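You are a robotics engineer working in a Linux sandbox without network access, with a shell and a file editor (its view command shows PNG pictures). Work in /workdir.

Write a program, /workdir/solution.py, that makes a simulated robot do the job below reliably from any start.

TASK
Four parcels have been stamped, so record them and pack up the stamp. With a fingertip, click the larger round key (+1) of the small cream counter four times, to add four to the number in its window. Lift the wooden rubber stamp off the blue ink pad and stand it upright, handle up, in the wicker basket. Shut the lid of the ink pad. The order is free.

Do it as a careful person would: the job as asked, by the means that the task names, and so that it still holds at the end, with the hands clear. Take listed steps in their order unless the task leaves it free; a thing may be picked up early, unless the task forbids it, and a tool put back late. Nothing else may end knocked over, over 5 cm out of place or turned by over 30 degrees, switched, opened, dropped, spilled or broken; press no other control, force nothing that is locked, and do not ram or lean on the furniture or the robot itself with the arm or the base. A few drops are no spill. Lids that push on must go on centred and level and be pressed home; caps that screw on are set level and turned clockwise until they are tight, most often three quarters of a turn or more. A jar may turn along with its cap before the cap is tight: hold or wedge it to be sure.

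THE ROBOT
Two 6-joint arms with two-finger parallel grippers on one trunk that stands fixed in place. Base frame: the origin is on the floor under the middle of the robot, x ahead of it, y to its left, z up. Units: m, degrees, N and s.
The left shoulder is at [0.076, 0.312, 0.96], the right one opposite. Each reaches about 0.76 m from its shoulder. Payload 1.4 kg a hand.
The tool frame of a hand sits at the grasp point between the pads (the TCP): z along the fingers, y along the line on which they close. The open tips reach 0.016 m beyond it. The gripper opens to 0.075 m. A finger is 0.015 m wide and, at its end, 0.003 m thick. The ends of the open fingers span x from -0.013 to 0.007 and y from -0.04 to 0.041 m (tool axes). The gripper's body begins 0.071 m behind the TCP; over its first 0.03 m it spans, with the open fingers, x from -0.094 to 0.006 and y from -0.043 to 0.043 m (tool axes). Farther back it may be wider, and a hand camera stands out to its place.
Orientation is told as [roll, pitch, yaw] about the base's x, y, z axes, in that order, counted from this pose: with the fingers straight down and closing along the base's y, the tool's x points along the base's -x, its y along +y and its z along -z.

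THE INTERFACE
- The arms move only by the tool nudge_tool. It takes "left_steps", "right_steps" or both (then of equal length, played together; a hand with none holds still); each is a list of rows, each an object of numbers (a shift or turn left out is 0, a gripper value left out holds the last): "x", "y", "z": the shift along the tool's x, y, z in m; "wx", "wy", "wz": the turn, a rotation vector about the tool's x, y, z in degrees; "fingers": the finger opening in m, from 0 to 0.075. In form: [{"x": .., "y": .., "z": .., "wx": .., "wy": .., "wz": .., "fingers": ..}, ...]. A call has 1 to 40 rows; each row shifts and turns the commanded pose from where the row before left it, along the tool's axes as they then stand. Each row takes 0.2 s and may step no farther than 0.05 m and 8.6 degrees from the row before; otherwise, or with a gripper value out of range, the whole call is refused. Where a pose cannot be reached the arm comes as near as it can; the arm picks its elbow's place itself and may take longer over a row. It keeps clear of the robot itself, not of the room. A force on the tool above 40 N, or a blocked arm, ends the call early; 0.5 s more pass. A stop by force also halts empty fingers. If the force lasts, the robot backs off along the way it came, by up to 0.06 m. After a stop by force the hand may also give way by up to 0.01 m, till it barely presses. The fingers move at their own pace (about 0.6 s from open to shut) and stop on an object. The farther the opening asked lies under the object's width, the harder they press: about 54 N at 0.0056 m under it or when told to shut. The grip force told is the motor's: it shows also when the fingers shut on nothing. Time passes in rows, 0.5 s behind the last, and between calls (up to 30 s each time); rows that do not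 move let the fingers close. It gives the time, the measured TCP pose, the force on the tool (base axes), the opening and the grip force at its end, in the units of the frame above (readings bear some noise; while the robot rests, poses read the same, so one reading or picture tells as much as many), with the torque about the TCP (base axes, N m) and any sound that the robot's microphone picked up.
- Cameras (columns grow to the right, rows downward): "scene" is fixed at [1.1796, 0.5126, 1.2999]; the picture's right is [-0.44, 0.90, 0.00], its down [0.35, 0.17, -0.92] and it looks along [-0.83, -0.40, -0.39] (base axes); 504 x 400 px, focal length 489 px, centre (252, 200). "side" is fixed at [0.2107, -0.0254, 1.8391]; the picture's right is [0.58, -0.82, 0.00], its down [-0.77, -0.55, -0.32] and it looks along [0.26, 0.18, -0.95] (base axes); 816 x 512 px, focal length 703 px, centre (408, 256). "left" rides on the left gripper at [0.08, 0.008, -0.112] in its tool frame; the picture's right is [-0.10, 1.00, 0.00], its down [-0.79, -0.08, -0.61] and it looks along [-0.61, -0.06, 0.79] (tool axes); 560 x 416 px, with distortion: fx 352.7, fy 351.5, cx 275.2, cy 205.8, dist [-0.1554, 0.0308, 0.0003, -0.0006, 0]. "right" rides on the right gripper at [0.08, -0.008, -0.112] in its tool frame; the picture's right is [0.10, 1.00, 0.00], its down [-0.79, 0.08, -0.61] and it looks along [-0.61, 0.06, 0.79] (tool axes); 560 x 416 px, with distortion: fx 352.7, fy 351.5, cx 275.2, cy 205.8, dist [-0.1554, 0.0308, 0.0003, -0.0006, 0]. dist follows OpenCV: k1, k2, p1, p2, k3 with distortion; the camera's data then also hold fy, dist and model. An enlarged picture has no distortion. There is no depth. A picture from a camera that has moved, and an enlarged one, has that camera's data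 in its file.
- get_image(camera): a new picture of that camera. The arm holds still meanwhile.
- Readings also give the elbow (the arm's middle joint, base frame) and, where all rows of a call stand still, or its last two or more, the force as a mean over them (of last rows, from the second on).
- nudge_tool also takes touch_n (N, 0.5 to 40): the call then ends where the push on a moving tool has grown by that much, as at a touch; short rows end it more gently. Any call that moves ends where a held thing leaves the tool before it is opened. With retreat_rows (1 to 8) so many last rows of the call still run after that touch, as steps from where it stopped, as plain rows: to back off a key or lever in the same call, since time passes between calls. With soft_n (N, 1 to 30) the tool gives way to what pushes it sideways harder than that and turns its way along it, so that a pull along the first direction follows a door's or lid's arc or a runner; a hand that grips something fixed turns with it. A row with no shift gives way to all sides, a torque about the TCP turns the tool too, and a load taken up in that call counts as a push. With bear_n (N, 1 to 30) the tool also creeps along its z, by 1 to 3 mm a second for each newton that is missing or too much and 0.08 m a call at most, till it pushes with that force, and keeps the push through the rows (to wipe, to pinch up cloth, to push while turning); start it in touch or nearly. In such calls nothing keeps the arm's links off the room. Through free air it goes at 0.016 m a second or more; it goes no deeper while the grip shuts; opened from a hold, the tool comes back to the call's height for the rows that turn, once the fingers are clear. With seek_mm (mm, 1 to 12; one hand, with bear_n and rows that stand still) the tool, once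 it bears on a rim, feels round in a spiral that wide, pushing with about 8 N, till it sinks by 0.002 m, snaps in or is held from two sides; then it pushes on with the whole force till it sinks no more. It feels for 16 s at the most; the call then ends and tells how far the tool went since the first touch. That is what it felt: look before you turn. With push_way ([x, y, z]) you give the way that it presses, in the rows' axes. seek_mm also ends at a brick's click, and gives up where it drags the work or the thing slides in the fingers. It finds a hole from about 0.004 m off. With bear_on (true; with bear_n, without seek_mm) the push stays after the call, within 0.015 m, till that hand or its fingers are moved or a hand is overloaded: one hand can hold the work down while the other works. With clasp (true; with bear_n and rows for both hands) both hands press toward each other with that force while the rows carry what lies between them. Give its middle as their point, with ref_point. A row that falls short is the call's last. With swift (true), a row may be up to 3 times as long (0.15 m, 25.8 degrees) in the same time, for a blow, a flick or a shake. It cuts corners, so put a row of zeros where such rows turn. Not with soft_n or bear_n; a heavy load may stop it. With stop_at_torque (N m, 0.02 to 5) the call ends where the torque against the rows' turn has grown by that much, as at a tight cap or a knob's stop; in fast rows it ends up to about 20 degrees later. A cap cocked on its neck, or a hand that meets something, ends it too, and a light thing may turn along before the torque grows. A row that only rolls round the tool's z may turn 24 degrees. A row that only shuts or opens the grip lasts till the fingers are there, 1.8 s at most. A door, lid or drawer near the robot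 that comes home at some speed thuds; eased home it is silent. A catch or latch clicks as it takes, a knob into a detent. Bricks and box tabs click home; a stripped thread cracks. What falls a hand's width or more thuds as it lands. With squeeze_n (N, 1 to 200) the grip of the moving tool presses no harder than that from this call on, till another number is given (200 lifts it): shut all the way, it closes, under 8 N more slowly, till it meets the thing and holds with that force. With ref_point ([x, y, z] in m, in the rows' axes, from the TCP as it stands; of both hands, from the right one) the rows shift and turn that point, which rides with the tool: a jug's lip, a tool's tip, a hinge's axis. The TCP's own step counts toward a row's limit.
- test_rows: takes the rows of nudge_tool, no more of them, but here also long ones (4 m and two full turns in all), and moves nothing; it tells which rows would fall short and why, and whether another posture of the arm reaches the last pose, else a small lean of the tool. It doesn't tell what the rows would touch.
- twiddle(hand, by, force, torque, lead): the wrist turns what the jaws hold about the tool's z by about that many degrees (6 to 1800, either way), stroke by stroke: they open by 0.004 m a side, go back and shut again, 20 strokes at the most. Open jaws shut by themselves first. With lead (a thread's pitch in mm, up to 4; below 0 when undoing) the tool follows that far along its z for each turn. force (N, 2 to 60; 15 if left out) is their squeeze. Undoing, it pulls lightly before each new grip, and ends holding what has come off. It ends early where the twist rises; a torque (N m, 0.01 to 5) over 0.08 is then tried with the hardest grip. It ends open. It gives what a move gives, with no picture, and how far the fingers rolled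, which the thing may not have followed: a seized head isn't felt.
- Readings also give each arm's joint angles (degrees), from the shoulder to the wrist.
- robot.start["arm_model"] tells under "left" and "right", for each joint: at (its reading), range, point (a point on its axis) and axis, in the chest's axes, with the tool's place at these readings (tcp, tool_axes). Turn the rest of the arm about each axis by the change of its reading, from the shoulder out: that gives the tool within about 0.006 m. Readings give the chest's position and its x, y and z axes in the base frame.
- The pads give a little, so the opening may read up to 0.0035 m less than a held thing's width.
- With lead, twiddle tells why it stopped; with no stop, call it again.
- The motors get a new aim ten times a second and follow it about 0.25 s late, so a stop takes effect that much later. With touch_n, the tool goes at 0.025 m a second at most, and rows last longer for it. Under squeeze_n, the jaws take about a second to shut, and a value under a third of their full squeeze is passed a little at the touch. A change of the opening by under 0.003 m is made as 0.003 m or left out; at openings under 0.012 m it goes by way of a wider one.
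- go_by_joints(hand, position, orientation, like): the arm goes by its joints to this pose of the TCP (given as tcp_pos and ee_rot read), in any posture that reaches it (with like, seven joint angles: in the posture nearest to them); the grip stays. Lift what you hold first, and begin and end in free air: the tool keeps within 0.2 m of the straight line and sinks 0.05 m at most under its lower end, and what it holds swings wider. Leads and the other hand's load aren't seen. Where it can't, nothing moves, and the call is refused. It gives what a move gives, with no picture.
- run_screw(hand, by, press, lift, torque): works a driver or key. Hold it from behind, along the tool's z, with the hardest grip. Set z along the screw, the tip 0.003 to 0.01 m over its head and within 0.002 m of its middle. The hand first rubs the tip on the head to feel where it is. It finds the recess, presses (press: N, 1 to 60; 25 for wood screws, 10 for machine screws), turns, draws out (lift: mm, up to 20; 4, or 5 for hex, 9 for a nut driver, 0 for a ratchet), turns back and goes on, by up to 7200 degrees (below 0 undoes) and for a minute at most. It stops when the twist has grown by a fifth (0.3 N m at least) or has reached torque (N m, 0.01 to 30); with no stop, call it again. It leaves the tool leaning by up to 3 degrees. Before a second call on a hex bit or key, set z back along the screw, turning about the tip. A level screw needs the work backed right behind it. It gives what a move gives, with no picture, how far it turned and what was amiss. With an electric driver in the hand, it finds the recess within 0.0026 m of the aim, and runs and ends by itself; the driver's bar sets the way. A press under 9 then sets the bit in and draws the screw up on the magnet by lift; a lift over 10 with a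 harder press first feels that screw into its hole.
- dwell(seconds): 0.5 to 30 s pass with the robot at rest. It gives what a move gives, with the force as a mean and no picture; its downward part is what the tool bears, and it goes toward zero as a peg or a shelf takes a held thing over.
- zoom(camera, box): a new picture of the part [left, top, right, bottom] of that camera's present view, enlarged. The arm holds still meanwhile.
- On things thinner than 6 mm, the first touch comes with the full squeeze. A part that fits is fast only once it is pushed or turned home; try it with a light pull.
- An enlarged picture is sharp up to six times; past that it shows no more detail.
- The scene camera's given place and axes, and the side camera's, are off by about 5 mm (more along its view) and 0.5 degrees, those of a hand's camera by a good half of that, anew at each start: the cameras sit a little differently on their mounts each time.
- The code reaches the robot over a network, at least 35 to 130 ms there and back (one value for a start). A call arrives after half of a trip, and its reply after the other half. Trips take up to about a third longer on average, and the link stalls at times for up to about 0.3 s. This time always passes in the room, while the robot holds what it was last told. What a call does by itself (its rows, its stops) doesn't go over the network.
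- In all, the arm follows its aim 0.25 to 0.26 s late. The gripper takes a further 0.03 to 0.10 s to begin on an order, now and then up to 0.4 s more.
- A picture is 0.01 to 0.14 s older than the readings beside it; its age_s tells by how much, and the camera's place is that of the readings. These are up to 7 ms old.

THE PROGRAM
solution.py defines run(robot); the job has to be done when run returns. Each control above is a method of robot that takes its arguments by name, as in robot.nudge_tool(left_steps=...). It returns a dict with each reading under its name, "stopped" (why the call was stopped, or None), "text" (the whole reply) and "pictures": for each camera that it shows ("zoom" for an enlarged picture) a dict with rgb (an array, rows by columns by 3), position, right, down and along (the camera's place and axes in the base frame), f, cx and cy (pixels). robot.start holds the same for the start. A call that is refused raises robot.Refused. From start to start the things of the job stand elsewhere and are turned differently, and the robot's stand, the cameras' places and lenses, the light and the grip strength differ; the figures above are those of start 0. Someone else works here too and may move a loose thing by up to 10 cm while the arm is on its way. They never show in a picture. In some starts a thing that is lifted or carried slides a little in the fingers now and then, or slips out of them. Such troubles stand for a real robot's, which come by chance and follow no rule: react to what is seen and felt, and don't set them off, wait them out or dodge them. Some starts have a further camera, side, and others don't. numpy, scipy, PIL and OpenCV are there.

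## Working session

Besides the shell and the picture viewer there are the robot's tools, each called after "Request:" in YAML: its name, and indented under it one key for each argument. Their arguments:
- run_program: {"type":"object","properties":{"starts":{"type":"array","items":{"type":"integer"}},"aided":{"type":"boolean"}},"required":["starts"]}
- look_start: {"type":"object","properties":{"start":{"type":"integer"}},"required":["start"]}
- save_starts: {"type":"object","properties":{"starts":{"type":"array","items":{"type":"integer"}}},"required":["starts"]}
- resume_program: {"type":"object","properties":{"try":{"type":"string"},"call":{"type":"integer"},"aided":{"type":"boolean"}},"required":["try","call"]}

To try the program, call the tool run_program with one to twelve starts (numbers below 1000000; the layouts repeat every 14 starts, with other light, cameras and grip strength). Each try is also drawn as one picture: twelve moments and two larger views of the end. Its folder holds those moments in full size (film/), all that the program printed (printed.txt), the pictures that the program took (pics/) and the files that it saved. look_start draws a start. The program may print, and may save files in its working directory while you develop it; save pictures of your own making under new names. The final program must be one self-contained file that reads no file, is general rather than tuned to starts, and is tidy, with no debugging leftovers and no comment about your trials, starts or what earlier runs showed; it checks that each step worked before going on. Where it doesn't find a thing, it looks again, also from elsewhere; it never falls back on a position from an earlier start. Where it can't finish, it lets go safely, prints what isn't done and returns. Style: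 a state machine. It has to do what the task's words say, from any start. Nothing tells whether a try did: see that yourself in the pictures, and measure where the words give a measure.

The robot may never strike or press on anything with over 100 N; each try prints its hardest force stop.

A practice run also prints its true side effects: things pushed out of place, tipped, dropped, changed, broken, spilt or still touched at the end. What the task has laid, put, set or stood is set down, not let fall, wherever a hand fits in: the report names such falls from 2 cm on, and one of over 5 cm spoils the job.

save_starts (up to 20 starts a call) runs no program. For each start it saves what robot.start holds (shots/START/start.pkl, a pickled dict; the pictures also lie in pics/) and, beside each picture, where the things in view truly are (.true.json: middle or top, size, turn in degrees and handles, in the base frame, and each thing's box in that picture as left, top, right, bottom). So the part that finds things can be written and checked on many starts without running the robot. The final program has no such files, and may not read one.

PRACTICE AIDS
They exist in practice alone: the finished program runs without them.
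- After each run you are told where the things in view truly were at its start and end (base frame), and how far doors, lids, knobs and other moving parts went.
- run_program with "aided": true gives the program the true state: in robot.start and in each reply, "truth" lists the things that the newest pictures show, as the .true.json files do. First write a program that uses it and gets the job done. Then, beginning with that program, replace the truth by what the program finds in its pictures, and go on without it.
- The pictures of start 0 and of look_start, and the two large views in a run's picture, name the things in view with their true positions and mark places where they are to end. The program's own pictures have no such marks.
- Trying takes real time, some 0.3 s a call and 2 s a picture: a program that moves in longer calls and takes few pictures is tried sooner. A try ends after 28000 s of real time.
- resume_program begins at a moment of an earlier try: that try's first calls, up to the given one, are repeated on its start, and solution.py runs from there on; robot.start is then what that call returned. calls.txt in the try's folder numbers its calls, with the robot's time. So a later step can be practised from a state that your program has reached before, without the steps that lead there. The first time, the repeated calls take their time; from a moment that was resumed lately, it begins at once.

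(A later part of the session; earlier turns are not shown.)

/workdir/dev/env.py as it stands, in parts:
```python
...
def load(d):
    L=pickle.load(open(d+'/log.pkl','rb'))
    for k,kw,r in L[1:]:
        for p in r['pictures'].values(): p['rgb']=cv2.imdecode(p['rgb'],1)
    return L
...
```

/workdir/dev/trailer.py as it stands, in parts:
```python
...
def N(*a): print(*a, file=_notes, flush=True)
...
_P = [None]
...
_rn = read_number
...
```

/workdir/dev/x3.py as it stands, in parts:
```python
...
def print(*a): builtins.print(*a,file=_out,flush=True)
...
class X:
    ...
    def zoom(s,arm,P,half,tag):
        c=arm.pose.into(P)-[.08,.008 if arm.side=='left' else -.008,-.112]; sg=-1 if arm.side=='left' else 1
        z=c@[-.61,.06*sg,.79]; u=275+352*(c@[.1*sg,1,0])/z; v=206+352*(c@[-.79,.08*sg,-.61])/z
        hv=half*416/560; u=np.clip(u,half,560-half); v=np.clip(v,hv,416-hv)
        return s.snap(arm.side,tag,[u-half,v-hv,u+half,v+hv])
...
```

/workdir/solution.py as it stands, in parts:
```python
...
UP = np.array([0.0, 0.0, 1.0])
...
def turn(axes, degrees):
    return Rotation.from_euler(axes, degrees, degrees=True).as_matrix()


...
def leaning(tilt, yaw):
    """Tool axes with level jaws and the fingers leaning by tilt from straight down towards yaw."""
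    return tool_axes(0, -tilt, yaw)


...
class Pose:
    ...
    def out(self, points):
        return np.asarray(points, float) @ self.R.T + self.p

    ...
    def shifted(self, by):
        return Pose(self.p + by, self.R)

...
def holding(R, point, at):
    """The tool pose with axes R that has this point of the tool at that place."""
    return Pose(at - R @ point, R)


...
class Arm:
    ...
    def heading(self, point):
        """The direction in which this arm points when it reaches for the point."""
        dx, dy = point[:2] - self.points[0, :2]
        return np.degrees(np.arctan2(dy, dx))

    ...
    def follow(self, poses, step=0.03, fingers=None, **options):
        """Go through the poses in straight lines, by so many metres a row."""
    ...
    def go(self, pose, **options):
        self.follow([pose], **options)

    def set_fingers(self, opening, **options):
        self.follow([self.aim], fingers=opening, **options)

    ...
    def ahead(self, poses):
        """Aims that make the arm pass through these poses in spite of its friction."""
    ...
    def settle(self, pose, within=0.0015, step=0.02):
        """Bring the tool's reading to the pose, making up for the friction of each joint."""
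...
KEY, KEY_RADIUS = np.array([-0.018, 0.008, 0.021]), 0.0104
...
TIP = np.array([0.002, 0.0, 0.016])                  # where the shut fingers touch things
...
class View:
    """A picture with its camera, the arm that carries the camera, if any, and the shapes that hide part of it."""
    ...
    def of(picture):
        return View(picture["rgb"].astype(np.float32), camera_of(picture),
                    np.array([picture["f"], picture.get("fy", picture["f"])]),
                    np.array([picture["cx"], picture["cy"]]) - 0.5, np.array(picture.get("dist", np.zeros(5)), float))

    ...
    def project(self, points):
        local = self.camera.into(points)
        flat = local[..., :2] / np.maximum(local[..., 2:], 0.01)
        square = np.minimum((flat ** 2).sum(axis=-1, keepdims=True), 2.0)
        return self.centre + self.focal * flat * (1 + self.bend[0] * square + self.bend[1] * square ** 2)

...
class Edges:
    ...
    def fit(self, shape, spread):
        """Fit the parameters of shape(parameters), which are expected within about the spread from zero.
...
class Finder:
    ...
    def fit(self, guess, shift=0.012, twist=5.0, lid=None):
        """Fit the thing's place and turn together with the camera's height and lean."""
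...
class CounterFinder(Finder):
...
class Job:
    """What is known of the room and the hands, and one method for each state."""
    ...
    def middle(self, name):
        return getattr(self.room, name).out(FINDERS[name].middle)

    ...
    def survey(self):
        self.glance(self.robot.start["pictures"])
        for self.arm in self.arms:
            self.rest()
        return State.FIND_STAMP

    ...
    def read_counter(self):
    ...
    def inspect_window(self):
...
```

```bash
cd /workdir && cat > dev/press_mode.py <<'E'

COMBOS = [dict(tilt=t, hold=h, inward=i) for h in (1, 2) for i in (0, 4) for t in (8, 17, 11, 14)]
REPS = 4
def _run(robot):
    job = Job(robot); job.survey(); job.read_counter(); arm, room = job.arm, job.room
    arm.set_fingers(0.0, squeeze_n=20); out = {}
    def tip(mm, dx=0): return holding(axes, TIP, key + mm / 1000 * UP + turn('z', arm.heading(key))[:, 0] * dx / 1000)
    try:
      for rep in range(REPS):
        for c in COMBOS:
            key = room.counter.out(KEY + [-0.002 + c.get('inward', 0) / 1000, 0.001, 0]); before = job.number; old = room.counter.p.copy()
            axes = leaning(c['tilt'], arm.heading(key))
            arm.go(tip(70))
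            for i in range(4):
                hover, p = arm.ahead([tip(c.get('hover', 13)), tip(-c.get('depth', 10), c.get('dx', 0))])
                arm.go(hover, step=0.02)
                arm.follow([p] * (c['hold'] + 1) + [p.shifted(UP * 0.047 + turn('z', arm.heading(key))[:, 0] * c.get('dxup', 0) / 1000), tip(70)], step=0.0499)
            if not job.inspect_window(): job.read_counter()
            out.setdefault(str(c), []).append((job.number - before, round((room.counter.p - old)[0] * 1000, 1)))
    finally:
      _pk.dump(out, open('result.pkl', 'wb')); _LOG.clear()
E
cat > dev/pr.py <<'E'
import sys,pickle,glob
R=[pickle.load(open(f,'rb')) for a in sys.argv[1:] for f in sorted(glob.glob(f'runs/{a}_*/result.pkl'))]
for k in R[0]:
    print(k.replace("'",'').ljust(52),' | '.join(''.join(str(n) for n,_ in r.get(k,[]))+' %5.1f'%(sum(d for _,d in r.get(k,[]))/4/max(1,len(r.get(k,[])))) for r in R))
E
cat src/*.py dev/trailer.py dev/press_mode.py > solution.py
```

```text
(no output)
```

Request:
run_program:
  starts: [0,105,107]
  aided: true

```text
start 0: the program ran to its end; ended at 302 s after 233 calls; force stops 0; side effects: none; picture: runs/015_start0/film.png
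truly, at the start (base frame, m): row key of the counter middle [0.542, 0.208, 0.8], slid to -0.0 (shut 0.0, open 0.002); rubber stamp middle [0.582, 0.03, 0.831], turned -90.0 degrees; work basket top [0.576, -0.178, 0.788], turned 96.0 degrees; lid of the ink pad middle [0.633, 0.03, 0.822], turned to 105.1 degrees (shut 0.0, open 180.0); work basket middle [0.576, -0.178, 0.83], turned 96.0 degrees; ink pad middle [0.582, 0.03, 0.786], turned -90.0 degrees
truly, at the end (base frame, m): row key of the counter middle [0.549, 0.21, 0.8], slid to -0.0 (shut 0.0, open 0.002); rubber stamp middle [0.582, 0.03, 0.831], turned -90.0 degrees; work basket top [0.576, -0.178, 0.788], turned 96.0 degrees; lid of the ink pad middle [0.633, 0.03, 0.822], turned to 105.1 degrees (shut 0.0, open 180.0); zero key of the counter middle [0.544, 0.186, 0.8], slid to -0.0 (shut 0.0, open 0.002); row counter middle [0.567, 0.202, 0.79], turned -88.0 degrees; ink pad middle [0.582, 0.03, 0.786], turned -90.0 degrees; slack turn of waxed cord middle [0.836, 0.105, 0.798]; spool of waxed cord middle [0.845, 0.056, 0.815], turned 153.0 degrees; ball of ladder ribbon middle [0.813, -0.046, 0.833], turned 75.0 degrees; button blank middle [0.75, 0.52, 0.785], turned -90.0 degrees; work basket middle [0.576, -0.178, 0.83], turned 96.0 degrees; button blank middle [0.785, 0.52, 0.785], turned -90.0 degrees; wrapped ball of striped viscose middle [0.906, 0.014, 0.835], turned 73.0 degrees; spool of braided cord middle [0.958, 0.119, 0.826], turned 97.0 degrees; needle gauge middle [0.9, 0.43, 0.782], turned -90.0 degrees
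truly, parts that move: row key of the counter slides from 0 (shut) to 2 (open) mm: -0 at the start, -0 to -0 on the way, -0 at the end; lid of the ink pad turns from 0 (shut) to 180 (open) degrees: 105.1 at the start, 105.1 to 105.1 on the way, 105.1 at the end; zero key of the counter slides from 0 (shut) to 2 (open) mm: -0 at the start, -0 to -0 on the way, -0 at the end
CRASH ^^^^^^^^^^^^^^^^^^^^^^^^^^^^^^^^^^^^^^^^^^^^^^^^^^^^^^^^^^^^^^^^^^^^^^^^^^^^^^^^^^^^^^^^^^^^
  File "solution.py", line 207, in follow
    raise Trouble(f"the {self.side} hand did not get there: {reply['stopped'] or 'out of reach'}")
<run_path>.Trouble: the left hand did not get there: out of reach

start 105: the program ran to its end; ended at 934 s after 714 calls; force stops 0; side effects: row counter was pushed out of place; picture: runs/015_start105/film.png
truly, at the start (base frame, m): row key of the counter middle [0.442, 0.258, 0.8], slid to -0.0 (shut 0.0, open 0.002); rubber stamp middle [0.43, -0.016, 0.831], turned -90.0 degrees; work basket top [0.427, -0.334, 0.788], turned 94.0 degrees; lid of the ink pad middle [0.481, -0.016, 0.822], turned to 105.1 degrees (shut 0.0, open 180.0); zero key of the counter middle [0.436, 0.234, 0.8], slid to -0.0 (shut 0.0, open 0.002); row counter middle [0.46, 0.25, 0.79], turned -90.0 degrees; work basket middle [0.427, -0.334, 0.83], turned 94.0 degrees; ink pad middle [0.43, -0.016, 0.786], turned -90.0 degrees
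truly, at the end (base frame, m): row key of the counter middle [0.32, 0.282, 0.8], slid to -0.0 (shut 0.0, open 0.002); rubber stamp middle [0.43, -0.016, 0.831], turned -90.0 degrees; work basket top [0.427, -0.334, 0.788], turned 94.0 degrees; lid of the ink pad middle [0.481, -0.016, 0.822], turned to 105.1 degrees (shut 0.0, open 180.0); zero key of the counter middle [0.32, 0.257, 0.8], slid to -0.0 (shut 0.0, open 0.002); row counter middle [0.339, 0.279, 0.79], turned -74.0 degrees; work basket middle [0.427, -0.334, 0.83], turned 94.0 degrees; ink pad middle [0.43, -0.016, 0.786], turned -90.0 degrees
truly, parts that move: row key of the counter slides from 0 (shut) to 2 (open) mm: -0 at the start, -0 to -0 on the way, -0 at the end; lid of the ink pad turns from 0 (shut) to 180 (open) degrees: 105.1 at the start, 105.1 to 105.1 on the way, 105.1 at the end; zero key of the counter slides from 0 (shut) to 2 (open) mm: -0 at the start, -0 to -0 on the way, -0 at the end; lever of the button press turns from 0 (shut) to 62 (open) degrees: -0 at the start, -0 to -0 on the way, -0 at the end

start 107: the program ran to its end; ended at 26 s after 15 calls; force stops 1, the hardest at 40 N; side effects: counter row key was pressed out of turn; counter row key is still touched; picture: runs/015_start107/film.png
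truly, at the start (base frame, m): row key of the counter middle [0.492, 0.158, 0.8], slid to -0.0 (shut 0.0, open 0.002); rubber stamp middle [0.508, -0.02, 0.831], turned -90.0 degrees; work basket top [0.514, -0.266, 0.788], turned -61.0 degrees; lid of the ink pad middle [0.559, -0.02, 0.822], turned to 105.1 degrees (shut 0.0, open 180.0); work basket middle [0.514, -0.266, 0.83], turned -61.0 degrees; zero key of the counter middle [0.486, 0.134, 0.8], slid to -0.0 (shut 0.0, open 0.002); ink pad middle [0.508, -0.02, 0.786], turned -90.0 degrees; row counter middle [0.51, 0.15, 0.79], turned -90.0 degrees
truly, at the end (base frame, m): row key of the counter middle [0.491, 0.158, 0.799], slid to 0.0008 (shut 0.0, open 0.002); rubber stamp middle [0.508, -0.02, 0.831], turned -90.0 degrees; work basket top [0.514, -0.266, 0.788], turned -61.0 degrees; lid of the ink pad middle [0.559, -0.02, 0.822], turned to 105.1 degrees (shut 0.0, open 180.0); zero key of the counter middle [0.485, 0.134, 0.8], slid to -0.0 (shut 0.0, open 0.002); row counter middle [0.509, 0.15, 0.79], turned -90.0 degrees; ink pad middle [0.508, -0.02, 0.786], turned -90.0 degrees; slack turn of waxed cord middle [0.786, 0.055, 0.798]; work basket middle [0.514, -0.266, 0.83], turned -61.0 degrees; spool of waxed cord middle [0.795, 0.006, 0.815], turned 153.0 degrees; ball of ladder ribbon middle [0.763, -0.096, 0.833], turned 75.0 degrees; wrapped ball of striped viscose middle [0.856, -0.036, 0.835], turned 73.0 degrees; needle gauge middle [0.85, 0.38, 0.782], turned -90.0 degrees; spool of braided cord middle [0.908, 0.069, 0.826], turned 97.0 degrees
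truly, parts that move: row key of the counter slides from 0 (shut) to 2 (open) mm: -0 at the start, -0 to 0.8 on the way, 0.8 at the end; lid of the ink pad turns from 0 (shut) to 180 (open) degrees: 105.1 at the start, 105.1 to 105.1 on the way, 105.1 at the end; zero key of the counter slides from 0 (shut) to 2 (open) mm: -0 at the start, -0 to -0 on the way, -0 at the end; lever of the button press turns from 0 (shut) to 62 (open) degrees: -0 at the start, -0 to -0 on the way, -0 at the end
CRASH ouble(f"the {self.side} hand did not get there: {reply['stopped'] or 'out of reach'}")
<run_path>.Trouble: the left hand did not get there: stopped in row 3 (left hand): the force on the tool passed its limit at 40 N (the readings are from after the stop); the commanded pose is now the measured one
```

```bash
cd /workdir; python3 dev/pr.py 015
```

```text
{tilt: 8, hold: 1, inward: 0}                        44  -0.2 | 4447  -0.7 |    0.0
{tilt: 17, hold: 1, inward: 0}                       44   0.5 | 4445   0.5 |    0.0
{tilt: 11, hold: 1, inward: 0}                       54   0.0 | 4448  -0.7 |    0.0
{tilt: 14, hold: 1, inward: 0}                       44  -0.1 | 4448  -0.5 |    0.0
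{tilt: 8, hold: 1, inward: 4}                        4  -0.1 | 4554  -1.0 |    0.0
{tilt: 17, hold: 1, inward: 4}                       4   0.5 | 4444  -0.1 |    0.0
{tilt: 11, hold: 1, inward: 4}                       4  -0.1 | 4448  -0.6 |    0.0
{tilt: 14, hold: 1, inward: 4}                       4   0.3 | 4444  -0.4 |    0.0
{tilt: 8, hold: 2, inward: 0}                        4  -0.2 | 4548  -1.0 |    0.0
{tilt: 17, hold: 2, inward: 0}                       4   0.3 | 4444  -0.2 |    0.0
{tilt: 11, hold: 2, inward: 0}                       4  -0.2 | 4456  -0.5 |    0.0
{tilt: 14, hold: 2, inward: 0}                       4   0.0 | 4455  -0.4 |    0.0
{tilt: 8, hold: 2, inward: 4}                        5   0.3 | 5444  -0.9 |    0.0
{tilt: 17, hold: 2, inward: 4}                       5   0.2 | 4441   0.1 |    0.0
{tilt: 11, hold: 2, inward: 4}                       4   0.3 | 4455  -0.2 |    0.0
{tilt: 14, hold: 2, inward: 4}                       5  -0.0 | 4444  -0.8 |    0.0
```

```bash
cd /workdir
cat > dev/press_mode.py <<'E'

def _run(robot):
    job = Job(robot); job.survey(); job.read_counter(); arm, room = job.arm, job.room
    arm.set_fingers(0.0, squeeze_n=20)
    def tip(mm): return holding(axes, TIP, key + mm / 1000 * UP)
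    def now(): return _P[0].T['row key of the counter']['now'] * 1000
    def scene():
        v = View.of(robot.start['pictures']['scene']); c = v.project(job.middle('counter'))
        v = View.of(robot.zoom(camera='scene', box=[int(c[0] - 42), int(c[1] - 33), int(c[0] + 42), int(c[1] + 33)])['pictures']['zoom'])
        s = CounterFinder(v, room).fit(room.counter); return _rn(v, s.pose)
    key = room.counter.out(KEY + [-0.002, 0.001, 0]); axes = leaning(12, arm.heading(key))
    arm.settle(tip(6)); N('scene', scene())
    def step(mm):
        arm.go(arm.aim.shifted(UP * mm / 1000)); return '%.1f%s' % (now(), '*' if 'click' in _LOG[-1][2]['text'] else '')
    def down():
        out = []
        while now() < 1.25 and len(out) < 25: out.append(step(-1))
        N('RESULT down', *out, '->', scene())
    down()
    for level in (1.1, 0.9, 0.7, 0.5, 0.3, 0.05):
        out = []
        while now() > level + 0.01 and len(out) < 25: out.append(step(0.8))
        N('RESULT up', *out, '->', scene()); down()
    for i in range(5): N('RESULT deeper', step(-5), _LOG[-1][2]['left_contact_force'])
    arm.go(tip(70), step=0.049); N('RESULT', scene())
E
cat src/*.py dev/trailer.py dev/press_mode.py > solution.py
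```

```text
(no output)
```

Request:
run_program:
  starts: [107]
  aided: true

```text
start 107: the program ran to its end; ended at 220 s after 257 calls; force stops 0; side effects: none; picture: runs/016_start107/film.png
truly, at the start (base frame, m): row key of the counter middle [0.492, 0.158, 0.8], slid to -0.0 (shut 0.0, open 0.002); rubber stamp middle [0.508, -0.02, 0.831], turned -90.0 degrees; work basket top [0.514, -0.266, 0.788], turned -61.0 degrees; lid of the ink pad middle [0.559, -0.02, 0.822], turned to 105.1 degrees (shut 0.0, open 180.0); work basket middle [0.514, -0.266, 0.83], turned -61.0 degrees; zero key of the counter middle [0.486, 0.134, 0.8], slid to -0.0 (shut 0.0, open 0.002); ink pad middle [0.508, -0.02, 0.786], turned -90.0 degrees; row counter middle [0.51, 0.15, 0.79], turned -90.0 degrees
truly, at the end (base frame, m): row key of the counter middle [0.494, 0.157, 0.8], slid to -0.0 (shut 0.0, open 0.002); rubber stamp middle [0.508, -0.02, 0.831], turned -90.0 degrees; work basket top [0.514, -0.266, 0.788], turned -61.0 degrees; lid of the ink pad middle [0.559, -0.02, 0.822], turned to 105.1 degrees (shut 0.0, open 180.0); zero key of the counter middle [0.488, 0.133, 0.8], slid to -0.0 (shut 0.0, open 0.002); row counter middle [0.512, 0.149, 0.79], turned -90.0 degrees; ink pad middle [0.508, -0.02, 0.786], turned -90.0 degrees; slack turn of waxed cord middle [0.786, 0.055, 0.798]; work basket middle [0.514, -0.266, 0.83], turned -61.0 degrees; spool of waxed cord middle [0.795, 0.006, 0.815], turned 153.0 degrees; ball of ladder ribbon middle [0.763, -0.096, 0.833], turned 75.0 degrees; wrapped ball of striped viscose middle [0.856, -0.036, 0.835], turned 73.0 degrees; spool of braided cord middle [0.908, 0.069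, 0.826], turned 97.0 degrees; needle gauge middle [0.85, 0.38, 0.782], turned -90.0 degrees
truly, parts that move: row key of the counter slides from 0 (shut) to 2 (open) mm: -0 at the start, -0 to 1.5 on the way, -0 at the end; lid of the ink pad turns from 0 (shut) to 180 (open) degrees: 105.1 at the start, 105.1 to 105.1 on the way, 105.1 at the end; zero key of the counter slides from 0 (shut) to 2 (open) mm: -0 at the start, -0 to -0 on the way, -0 at the end; lever of the button press turns from 0 (shut) to 62 (open) degrees: -0 at the start, -0 to -0 on the way, -0 at the end
```

```bash
cd /workdir && grep -h -E "RESULT|scene" runs/016_*/notes.txt
```

```text
scene None
RESULT down -0.0 -0.0 -0.0 -0.0 -0.0 -0.0 -0.0 -0.0 0.0 0.0 0.1 0.5 0.9* 1.2 1.2 1.2 1.2 1.2 1.2 1.3 -> None
RESULT up 1.3 1.3 1.2 1.2 1.2 1.2 1.2 1.2 1.2 1.2 1.2 1.2 1.0 -> None
RESULT down 1.0 1.1 1.1 1.2 1.2 1.2 1.2 1.2 1.2 1.2 1.3 -> None
RESULT up 1.3 1.3 1.3 1.3 1.2 1.2 1.2 1.2 1.2 1.2 1.2 1.1 1.1 1.1 1.1 1.1 1.1 0.6 -> None
RESULT down 0.6 0.6 0.6 0.7 0.8 0.8 0.8 1.0 1.2 1.2 1.2 1.2 1.2 1.2 1.3 -> None
RESULT up 1.3 1.3 1.3 1.2 1.2 1.2 1.2 1.2 1.2 1.2 1.2 1.2 1.2 1.2 1.1 1.1 0.7 -> None
RESULT down 0.7 0.7 0.7 0.8 1.1 1.2 1.2 1.2 1.2 1.2 1.2 1.2 1.2 1.3 -> None
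RESULT up 1.3 1.3 1.3 1.3 1.2 1.2 1.2 1.2 1.2 1.2 1.2 1.2 1.2 1.1 1.0 1.0 1.0 1.0 -0.0 -> None
RESULT down -0.0 0.0 0.0 0.1 0.5 0.6* 0.6 1.0 1.2 1.2 1.2 1.2 1.2 1.2 1.3 -> None
RESULT up 1.3 1.3 1.3 1.2 1.2 1.2 1.2 1.2 1.2 1.2 1.2 1.2 1.2 1.1 1.1 1.1 1.1 1.1 1.1 0.9 0.5 0.5 0.1 -> None
RESULT down 0.1 0.1 0.1 0.1 0.1 0.1 0.1 0.2 0.2 0.8* 1.2 1.2 1.2 1.2 1.2 1.2 1.2 1.2 1.3 -> None
RESULT up 1.3 1.3 1.2 1.2 1.2 1.2 1.2 1.2 1.2 1.2 1.2 1.2 1.2 1.2 1.2 0.9 0.9 0.9 0.9 0.9 0.4 0.4 -0.0 -> None
RESULT down -0.0 -0.0 -0.0 -0.0 -0.0 -0.0 0.0 0.1 0.4 0.9* 1.0 1.2 1.2 1.2 1.2 1.3 -> None
RESULT deeper 1.3 [0.8, -0.5, 8.2]
RESULT deeper 1.4 [1.8, -0.3, 10.0]
RESULT deeper 1.4 [2.4, -0.1, 11.2]
RESULT deeper 1.5 [1.6, -0.3, 13.5]
RESULT deeper 1.5 [0.9, -0.6, 15.3]
RESULT None
```

```bash
cd /workdir && ls -la . src dev runs 2>/dev/null | head -120 && wc -l src/*.py
```

```text
.:
total 104
drwxr-xr-x  9 agent agent  4096 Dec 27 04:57 .
drwxr-xr-x 22 root  root   4096 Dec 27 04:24 ..
drwxr-xr-x  2 agent agent  4096 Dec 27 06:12 dev
drwxr-xr-x  2 agent agent  4096 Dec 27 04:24 pics
drwxr-xr-x 45 agent agent  4096 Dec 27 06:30 runs
drwxr-xr-x 36 agent agent  4096 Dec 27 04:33 shots
-rw-r--r--  1 agent agent 64136 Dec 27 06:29 solution.py
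drwxr-xr-x  2 agent agent  4096 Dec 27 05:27 src
drwxr-xr-x  3 agent agent  4096 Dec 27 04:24 start0
drwxr-xr-x  2 agent agent  4096 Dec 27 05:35 tmp

dev:
total 160
drwxr-xr-x 2 agent agent 4096 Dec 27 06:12 .
drwxr-xr-x 9 agent agent 4096 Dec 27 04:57 ..
-rw-r--r-- 1 agent agent 1012 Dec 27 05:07 b1.py
-rw-r--r-- 1 agent agent 1618 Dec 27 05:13 b2.py
-rwxr-xr-x 1 agent agent   75 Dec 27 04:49 brief.sh
-rw-r--r-- 1 agent agent 2187 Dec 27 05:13 bundle.py
-rw-r--r-- 1 agent agent 1276 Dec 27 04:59 c1.py
-rw-r--r-- 1 agent agent 1608 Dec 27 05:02 c2.py
-rw-r--r-- 1 agent agent  630 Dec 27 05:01 c3.py
-rw-r--r-- 1 agent agent 2213 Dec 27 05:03 c4.py
-rw-r--r-- 1 agent agent 1522 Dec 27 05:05 c5.py
-rw-r--r-- 1 agent agent 1314 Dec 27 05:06 c6.py
-rw-r--r-- 1 agent agent  552 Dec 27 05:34 calls.py
-rw-r--r-- 1 agent agent  657 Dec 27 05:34 d1.py
-rw-r--r-- 1 agent agent  586 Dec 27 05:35 d2.py
-rw-r--r-- 1 agent agent  291 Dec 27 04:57 data.py
-rw-r--r-- 1 agent agent  158 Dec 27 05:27 digits_mode.py
-rw-r--r-- 1 agent agent 1632 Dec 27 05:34 env.py
-rw-r--r-- 1 agent agent 1347 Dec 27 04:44 f1.py
-rw-r--r-- 1 agent agent  904 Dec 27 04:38 g1.py
-rw-r--r-- 1 agent agent 1090 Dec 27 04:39 g2.py
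-rw-r--r-- 1 agent agent 1265 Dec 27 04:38 geo.py
-rw-r--r-- 1 agent agent 2027 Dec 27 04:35 kin.py
-rw-r--r-- 1 agent agent  862 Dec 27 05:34 p1.py
-rw-r--r-- 1 agent agent  311 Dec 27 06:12 pr.py
-rw-r--r-- 1 agent agent 1369 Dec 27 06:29 press_mode.py
-rw-r--r-- 1 agent agent  889 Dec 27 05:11 s1.py
-rw-r--r-- 1 agent agent 1048 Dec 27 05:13 s2.py
-rw-r--r-- 1 agent agent 1643 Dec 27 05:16 s3.py
-rw-r--r-- 1 agent agent 1318 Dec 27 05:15 s4.py
-rw-r--r-- 1 agent agent  693 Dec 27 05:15 s5.py
-rw-r--r-- 1 agent agent  888 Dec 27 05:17 s6.py
-rw-r--r-- 1 agent agent 1531 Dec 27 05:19 s7.py
-rw-r--r-- 1 agent agent 1019 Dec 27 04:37 sheet.py
-rw-r--r-- 1 agent agent 3536 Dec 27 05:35 trailer.py
-rw-r--r-- 1 agent agent 1413 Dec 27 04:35 x1.py
-rw-r--r-- 1 agent agent 3889 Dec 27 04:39 x2.py
-rw-r--r-- 1 agent agent 7548 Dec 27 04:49 x3.py
-rw-r--r-- 1 agent agent 3339 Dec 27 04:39 xlib.py

runs:
total 180
drwxr-xr-x 45 agent agent 4096 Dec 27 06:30 .
drwxr-xr-x  9 agent agent 4096 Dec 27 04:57 ..
drwxr-xr-x  4 agent agent 4096 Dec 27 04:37 003_start3
drwxr-xr-x  4 agent agent 4096 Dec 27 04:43 004_start3
drwxr-xr-x  4 agent agent 4096 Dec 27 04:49 005_start0
drwxr-xr-x  4 agent agent 4096 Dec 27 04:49 005_start1
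drwxr-xr-x  4 agent agent 4096 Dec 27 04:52 006_start0
drwxr-xr-x  4 agent agent 4096 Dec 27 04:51 006_start1
drwxr-xr-x  4 agent agent 4096 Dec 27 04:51 006_start2
drwxr-xr-x  4 agent agent 4096 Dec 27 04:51 006_start4
drwxr-xr-x  4 agent agent 4096 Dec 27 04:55 007_start10
drwxr-xr-x  4 agent agent 4096 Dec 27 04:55 007_start11
drwxr-xr-x  4 agent agent 4096 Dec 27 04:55 007_start12
drwxr-xr-x  4 agent agent 4096 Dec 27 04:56 007_start13
drwxr-xr-x  4 agent agent 4096 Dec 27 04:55 007_start17
drwxr-xr-x  4 agent agent 4096 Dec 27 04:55 007_start5
drwxr-xr-x  4 agent agent 4096 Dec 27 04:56 007_start6
drwxr-xr-x  4 agent agent 4096 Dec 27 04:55 007_start7
drwxr-xr-x  4 agent agent 4096 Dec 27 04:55 007_start8
drwxr-xr-x  4 agent agent 4096 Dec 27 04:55 007_start9
drwxr-xr-x  4 agent agent 4096 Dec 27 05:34 008_start0
drwxr-xr-x  4 agent agent 4096 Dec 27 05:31 008_start5
drwxr-xr-x  4 agent agent 4096 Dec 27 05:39 009_start100
drwxr-xr-x  4 agent agent 4096 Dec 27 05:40 009_start101
drwxr-xr-x  4 agent agent 4096 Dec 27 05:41 009_start102
drwxr-xr-x  4 agent agent 4096 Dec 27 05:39 009_start103
drwxr-xr-x  4 agent agent 4096 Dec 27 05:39 009_start104
drwxr-xr-x  4 agent agent 4096 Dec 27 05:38 009_start105
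drwxr-xr-x  4 agent agent 4096 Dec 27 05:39 009_start106
drwxr-xr-x  4 agent agent 4096 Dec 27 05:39 009_start107
drwxr-xr-x  4 agent agent 4096 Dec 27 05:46 010_start100
drwxr-xr-x  4 agent agent 4096 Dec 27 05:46 010_start104
drwxr-xr-x  4 agent agent 4096 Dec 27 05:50 011_start100
drwxr-xr-x  4 agent agent 4096 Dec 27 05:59 012_start104
drwxr-xr-x  4 agent agent 4096 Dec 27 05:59 012_start105
drwxr-xr-x  4 agent agent 4096 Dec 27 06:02 013_start0
drwxr-xr-x  4 agent agent 4096 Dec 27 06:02 013_start105
drwxr-xr-x  4 agent agent 4096 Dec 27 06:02 013_start107
drwxr-xr-x  4 agent agent 4096 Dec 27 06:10 014_start0
drwxr-xr-x  4 agent agent 4096 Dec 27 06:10 014_start105
drwxr-xr-x  4 agent agent 4096 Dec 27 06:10 014_start107
drwxr-xr-x  4 agent agent 4096 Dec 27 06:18 015_start0
drwxr-xr-x  4 agent agent 4096 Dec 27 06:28 015_start105
drwxr-xr-x  4 agent agent 4096 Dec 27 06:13 015_start107
drwxr-xr-x  4 agent agent 4096 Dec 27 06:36 016_start107

src:
total 80
drwxr-xr-x 2 agent agent  4096 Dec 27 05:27 .
drwxr-xr-x 9 agent agent  4096 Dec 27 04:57 ..
-rw-r--r-- 1 agent agent  3129 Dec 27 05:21 a_base.py
-rw-r--r-- 1 agent agent  8559 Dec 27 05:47 b_arm.py
-rw-r--r-- 1 agent agent  6840 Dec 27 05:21 c_room.py
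-rw-r--r-- 1 agent agent  9860 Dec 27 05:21 d_view.py
-rw-r--r-- 1 agent agent  9260 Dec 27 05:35 e_find.py
-rw-r--r-- 1 agent agent  2318 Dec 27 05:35 f_read.py
-rw-r--r-- 1 agent agent  3887 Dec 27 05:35 g_plan.py
-rw-r--r-- 1 agent agent 15378 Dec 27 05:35 h_job.py
  107 src/a_base.py
  163 src/b_arm.py
  137 src/c_room.py
  206 src/d_view.py
  212 src/e_find.py
   36 src/f_read.py
   78 src/g_plan.py
  353 src/h_job.py
 1292 total
```

```bash
cd /workdir && cat src/a_base.py src/b_arm.py
```

```text
"""Click the counter four times, stand the stamp in the basket and shut the ink pad.

The readings of the arms are some millimetres and degrees off, so every thing is first
found roughly in wide pictures and then measured against the fingertips in close pictures
of the hand that is to touch it. Units: metres and degrees.
"""
import itertools
from dataclasses import dataclass, replace
from enum import Enum, auto

import cv2
import numpy as np
from scipy import ndimage
from scipy.spatial.transform import Rotation

UP = np.array([0.0, 0.0, 1.0])
TABLE = 0.78


class Trouble(Exception):
    """A step has not worked; the state machine decides what follows."""


# ---------------------------------------------------------------- geometry

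def turn(axes, degrees):
    return Rotation.from_euler(axes, degrees, degrees=True).as_matrix()


def unit(v):
    return v / np.maximum(np.linalg.norm(v, axis=-1, keepdims=True), 1e-12)


def wrap(degrees, period=360.0):
    return (degrees + period / 2) % period - period / 2


def tool_axes(roll, pitch, yaw):
    return turn("xyz", [roll, pitch, yaw]) @ np.diag([-1.0, 1.0, -1.0])


def leaning(tilt, yaw):
    """Tool axes with level jaws and the fingers leaning by tilt from straight down towards yaw."""
    return tool_axes(0, -tilt, yaw)


@dataclass
class Pose:
    """A frame: its origin and its axes (columns) in the base frame."""
    p: np.ndarray
    R: np.ndarray

    @staticmethod
    def flat(x, y, yaw, z=TABLE):
        return Pose(np.array([x, y, z], float), turn("z", yaw))

    @property
    def yaw(self):
        return np.degrees(np.arctan2(self.R[1, 0], self.R[0, 0]))

    def out(self, points):
        return np.asarray(points, float) @ self.R.T + self.p

    def into(self, points):
        return (np.asarray(points, float) - self.p) @ self.R

    def shifted(self, by):
        return Pose(self.p + by, self.R)

    def towards(self, other, share):
        twist = Rotation.from_matrix(self.R.T @ other.R).as_rotvec()
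        return Pose(self.p + share * (other.p - self.p),
                    self.R @ Rotation.from_rotvec(share * twist).as_matrix())

    def angle_to(self, other):
        return np.degrees(Rotation.from_matrix(self.R.T @ other.R).magnitude())

    def __matmul__(self, other):
        return Pose(self.out(other.p), self.R @ other.R)

    def inverse(self):
        return Pose(-self.p @ self.R, self.R.T)


ORIGIN = Pose(np.zeros(3), np.eye(3))


def varied(pose, x, pivot):
    """The pose shifted by x[:3] and turned about the pivot by x[3:6] (degrees, base axes)."""
    R = Rotation.from_rotvec(x[3:6], degrees=True).as_matrix()
    return Pose(pivot + R @ (pose.p - pivot) + x[:3], R @ pose.R)


def holding(R, point, at):
    """The tool pose with axes R that has this point of the tool at that place."""
    return Pose(at - R @ point, R)


def camera_of(picture):
    axes = np.column_stack([picture[key] for key in ("right", "down", "along")])
    return Pose(np.array(picture["position"], float), Rotation.from_matrix(axes).as_matrix())


def grid(*lines):
    return np.array(list(itertools.product(*lines)), float)


# ---------------------------------------------------------------- arms

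OPEN = 0.075
JOINTS = [0, 1, 3, 4, 5, 6]
JOINT_LAG = np.array([0.2, 0.6, 0.45, 0.5, 0.3, 0.35])  # how far friction keeps each joint behind its aim
LEAST_ELBOW = 18.0


class Arm:
    """One arm: its kinematics, where its tool is and where it was last told to go.

    All poses are the tool's true ones, as far as the hand's pictures have shown the readings' error.
    """

    def __init__(self, robot, side):
        self.robot, self.side = robot, side
        model = robot.start["arm_model"][side]
        chest = Pose(np.array(robot.start["chest position"]), np.array(robot.start["chest axes"]).T)
        self.zero = np.array(model["at"])[JOINTS]
        self.points = chest.out(np.array(model["point"])[JOINTS])
        self.axes = unit(np.array(model["axis"])[JOINTS] @ chest.R.T)
        self.zero_pose = chest @ Pose(np.array(model["tcp"]), Rotation.from_matrix(model["tool_axes"]).as_matrix().T)
        self.limits = np.array(model["range"])[JOINTS] + [3.0, -3.0]
        self.limits[2, 0] = LEAST_ELBOW
        self.error = ORIGIN
        self.read(robot.start)
        self.aim = self.pose
        self.given_mount = self.mount = self.pose.inverse() @ camera_of(robot.start["pictures"][side])
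        self.mount_support = 0.0

    def read(self, reply):
        self.pose = Pose(np.array(reply[self.side + "_tcp_pos"]), tool_axes(*reply[self.side + "_ee_rot"])) @ self.error
        self.joints = np.array(reply[self.side + "_joint angles"])[JOINTS]
        self.gap = reply[self.side + "_finger_gap"]

    def correct(self, true_pose):
        """Take note that the tool truly stands at this pose."""
        change = self.pose.inverse() @ true_pose
        change = Pose(change.p, Rotation.from_matrix(change.R).as_matrix())
        self.pose, self.aim, self.error, self.zero_pose = (pose @ change for pose in (self.pose, self.aim, self.error, self.zero_pose))

    def heading(self, point):
        """The direction in which this arm points when it reaches for the point."""
        dx, dy = point[:2] - self.points[0, :2]
        return np.degrees(np.arctan2(dy, dx))

    def forward(self, joints):
        """Tool places, tool axes and Jacobians (per radian) for rows of joint angles."""
        R = np.tile(np.eye(3), (len(joints), 1, 1))
        shift = np.zeros((len(joints), 3))
        lines = []
        for point, axis, angle in zip(self.points, self.axes, np.radians(joints - self.zero).T):
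            lines.append((R @ point + shift, R @ axis))
            R = R @ Rotation.from_rotvec(angle[:, None] * axis).as_matrix()
            shift = lines[-1][0] - R @ point
        p = R @ self.zero_pose.p + shift
        jacobian = np.stack([np.hstack([np.cross(axis, p - point), axis]) for point, axis in lines], axis=2)
        return p, R @ self.zero_pose.R, jacobian

    def solve(self, poses):
        """Joint angles for each pose, and whether they reach it."""
        goal_p, goal_R = np.array([t.p for t in poses]), np.array([t.R for t in poses])
        joints = np.tile(self.zero, (len(poses), 1))
        for _ in range(22):
            p, R, jacobian = self.forward(joints)
            miss = np.hstack([goal_p - p, Rotation.from_matrix(goal_R @ R.transpose(0, 2, 1)).as_rotvec()])
            back = jacobian.transpose(0, 2, 1)
            step = np.degrees(np.linalg.solve(back @ jacobian + 1e-5 * np.eye(6), back @ miss[..., None])[..., 0])
            step /= np.maximum(1.0, np.abs(step).max(axis=1, keepdims=True) / 15)
            joints = np.clip(joints + step, *self.limits.T)
        return joints, np.linalg.norm(miss * [1, 1, 1, 0.1, 0.1, 0.1], axis=1) < 5e-4

    def reaches(self, poses, elbow=LEAST_ELBOW):
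        joints, reached = self.solve(poses)
        return reached & (joints[:, 2] >= elbow)

    def follow(self, poses, step=0.03, fingers=None, **options):
        """Go through the poses in straight lines, by so many metres a row."""
        rows, last = [], self.aim
        for pose in poses:
            first = last
            count = int(max(1, np.ceil(np.linalg.norm(pose.p - first.p) / step), np.ceil(first.angle_to(pose) / 6)))
            for i in range(count):
                now = first.towards(pose, (i + 1) / count)
                change = self.error @ last.inverse() @ now @ self.error.inverse()
                twist = Rotation.from_matrix(change.R).as_rotvec(degrees=True)
                row = dict(zip(("x", "y", "z", "wx", "wy", "wz"), map(float, (*change.p, *twist))))
                rows.append((row if fingers is None else dict(row, fingers=fingers), now))
                last = now
        for i in range(0, len(rows), 40):
            part = rows[i:i + 40]
            try:
                reply = self.robot.nudge_tool(**{self.side + "_steps": [row for row, _ in part]}, **options)
            except self.robot.Refused as refusal:
                raise Trouble(f"a move was refused: {refusal}")
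            self.read(reply)
            self.aim = part[-1][1]
            if reply["stopped"] or "out of reach" in reply["text"]:
                self.aim = self.pose
                raise Trouble(f"the {self.side} hand did not get there: {reply['stopped'] or 'out of reach'}")

    def go(self, pose, **options):
        self.follow([pose], **options)

    def set_fingers(self, opening, **options):
        self.follow([self.aim], fingers=opening, **options)

    def offset(self, a, b):
        """The joint turns (degrees) that lead from pose a to the near pose b."""
        jacobian = self.forward(self.joints[None])[2][0]
        change = np.hstack([b.p - a.p, Rotation.from_matrix(b.R @ a.R.T).as_rotvec()])
        return np.degrees(np.linalg.solve(jacobian, change))

    def led(self, pose, joints, lead):
        """The pose that lies so many degrees of each joint ahead of this one."""
        change = self.forward(joints[None])[2][0] @ np.radians(lead)
        return Pose(pose.p + change[:3], Rotation.from_rotvec(change[3:]).as_matrix() @ pose.R)

    def ahead(self, poses):
        """Aims that make the arm pass through these poses in spite of its friction."""
        joints, reached = self.solve(poses)
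        if not reached.all():
            raise Trouble(f"a pose lies out of the {self.side} hand's reach")
        turns = np.diff(np.vstack([self.joints, joints]), axis=0)
        return [self.led(pose, q, JOINT_LAG * np.clip(change / 0.2, -1, 1))
                for pose, q, change in zip(poses, joints, turns)]

    def settle(self, pose, within=0.0015, step=0.02):
        """Bring the tool's reading to the pose, making up for the friction of each joint."""
        self.follow(self.ahead([self.pose.towards(pose, 0.7), pose])[1:], step=step)
        for _ in range(4):
            if np.linalg.norm(self.pose.p - pose.p) < within:
                break
            missing, push = self.offset(self.pose, pose), self.offset(self.pose, self.aim)
            way = np.sign(missing)
            lead = way * np.clip(way * push, 0.7 * JOINT_LAG, 2.5 * JOINT_LAG)
            self.go(self.led(pose, self.joints, np.where(np.abs(missing) > 0.06, lead, 0.7 * push)), step=step)

    def swing(self, start, goal):
        """Poses from start to goal along which all joints turn evenly, so that each can be reached."""
        joints, reached = self.solve([start, goal])
        if not reached[1]:
            raise Trouble(f"a pose lies out of the {self.side} hand's reach")
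        count = 2 + int(np.abs(joints[1] - joints[0]).max() / 4)
        places, axes, _ = self.forward(np.linspace(*joints, count)[1:-1].reshape(-1, 6)) if count > 2 else ([], [], None)
        return [Pose(p, R) for p, R in zip(places, axes)] + [goal]

    def leant(self, poses, elbow=35.0):
        """The first of the poses that can be reached with the elbow bent that far."""
        reached = self.reaches(poses, elbow)
        if not reached.any():
            raise Trouble(f"a place lies out of the {self.side} hand's reach")
        return poses[reached.argmax()]

    def facing(self, target, distance, tilt):
        """The pose, leaning by tilt or as much more as it must, that has the target so far ahead of the fingers."""
        return self.leant([holding(leaning(t, self.heading(target)), UP * distance, target) for t in np.arange(tilt, 66, 2.5)])

    def moved_to(self, pose, place):
        """The pose taken to another place, leaning farther where it must."""
        return self.leant([Pose(place, pose.R @ turn("y", -more)) for more in np.arange(0, 41, 2.5)], 25.0)
```

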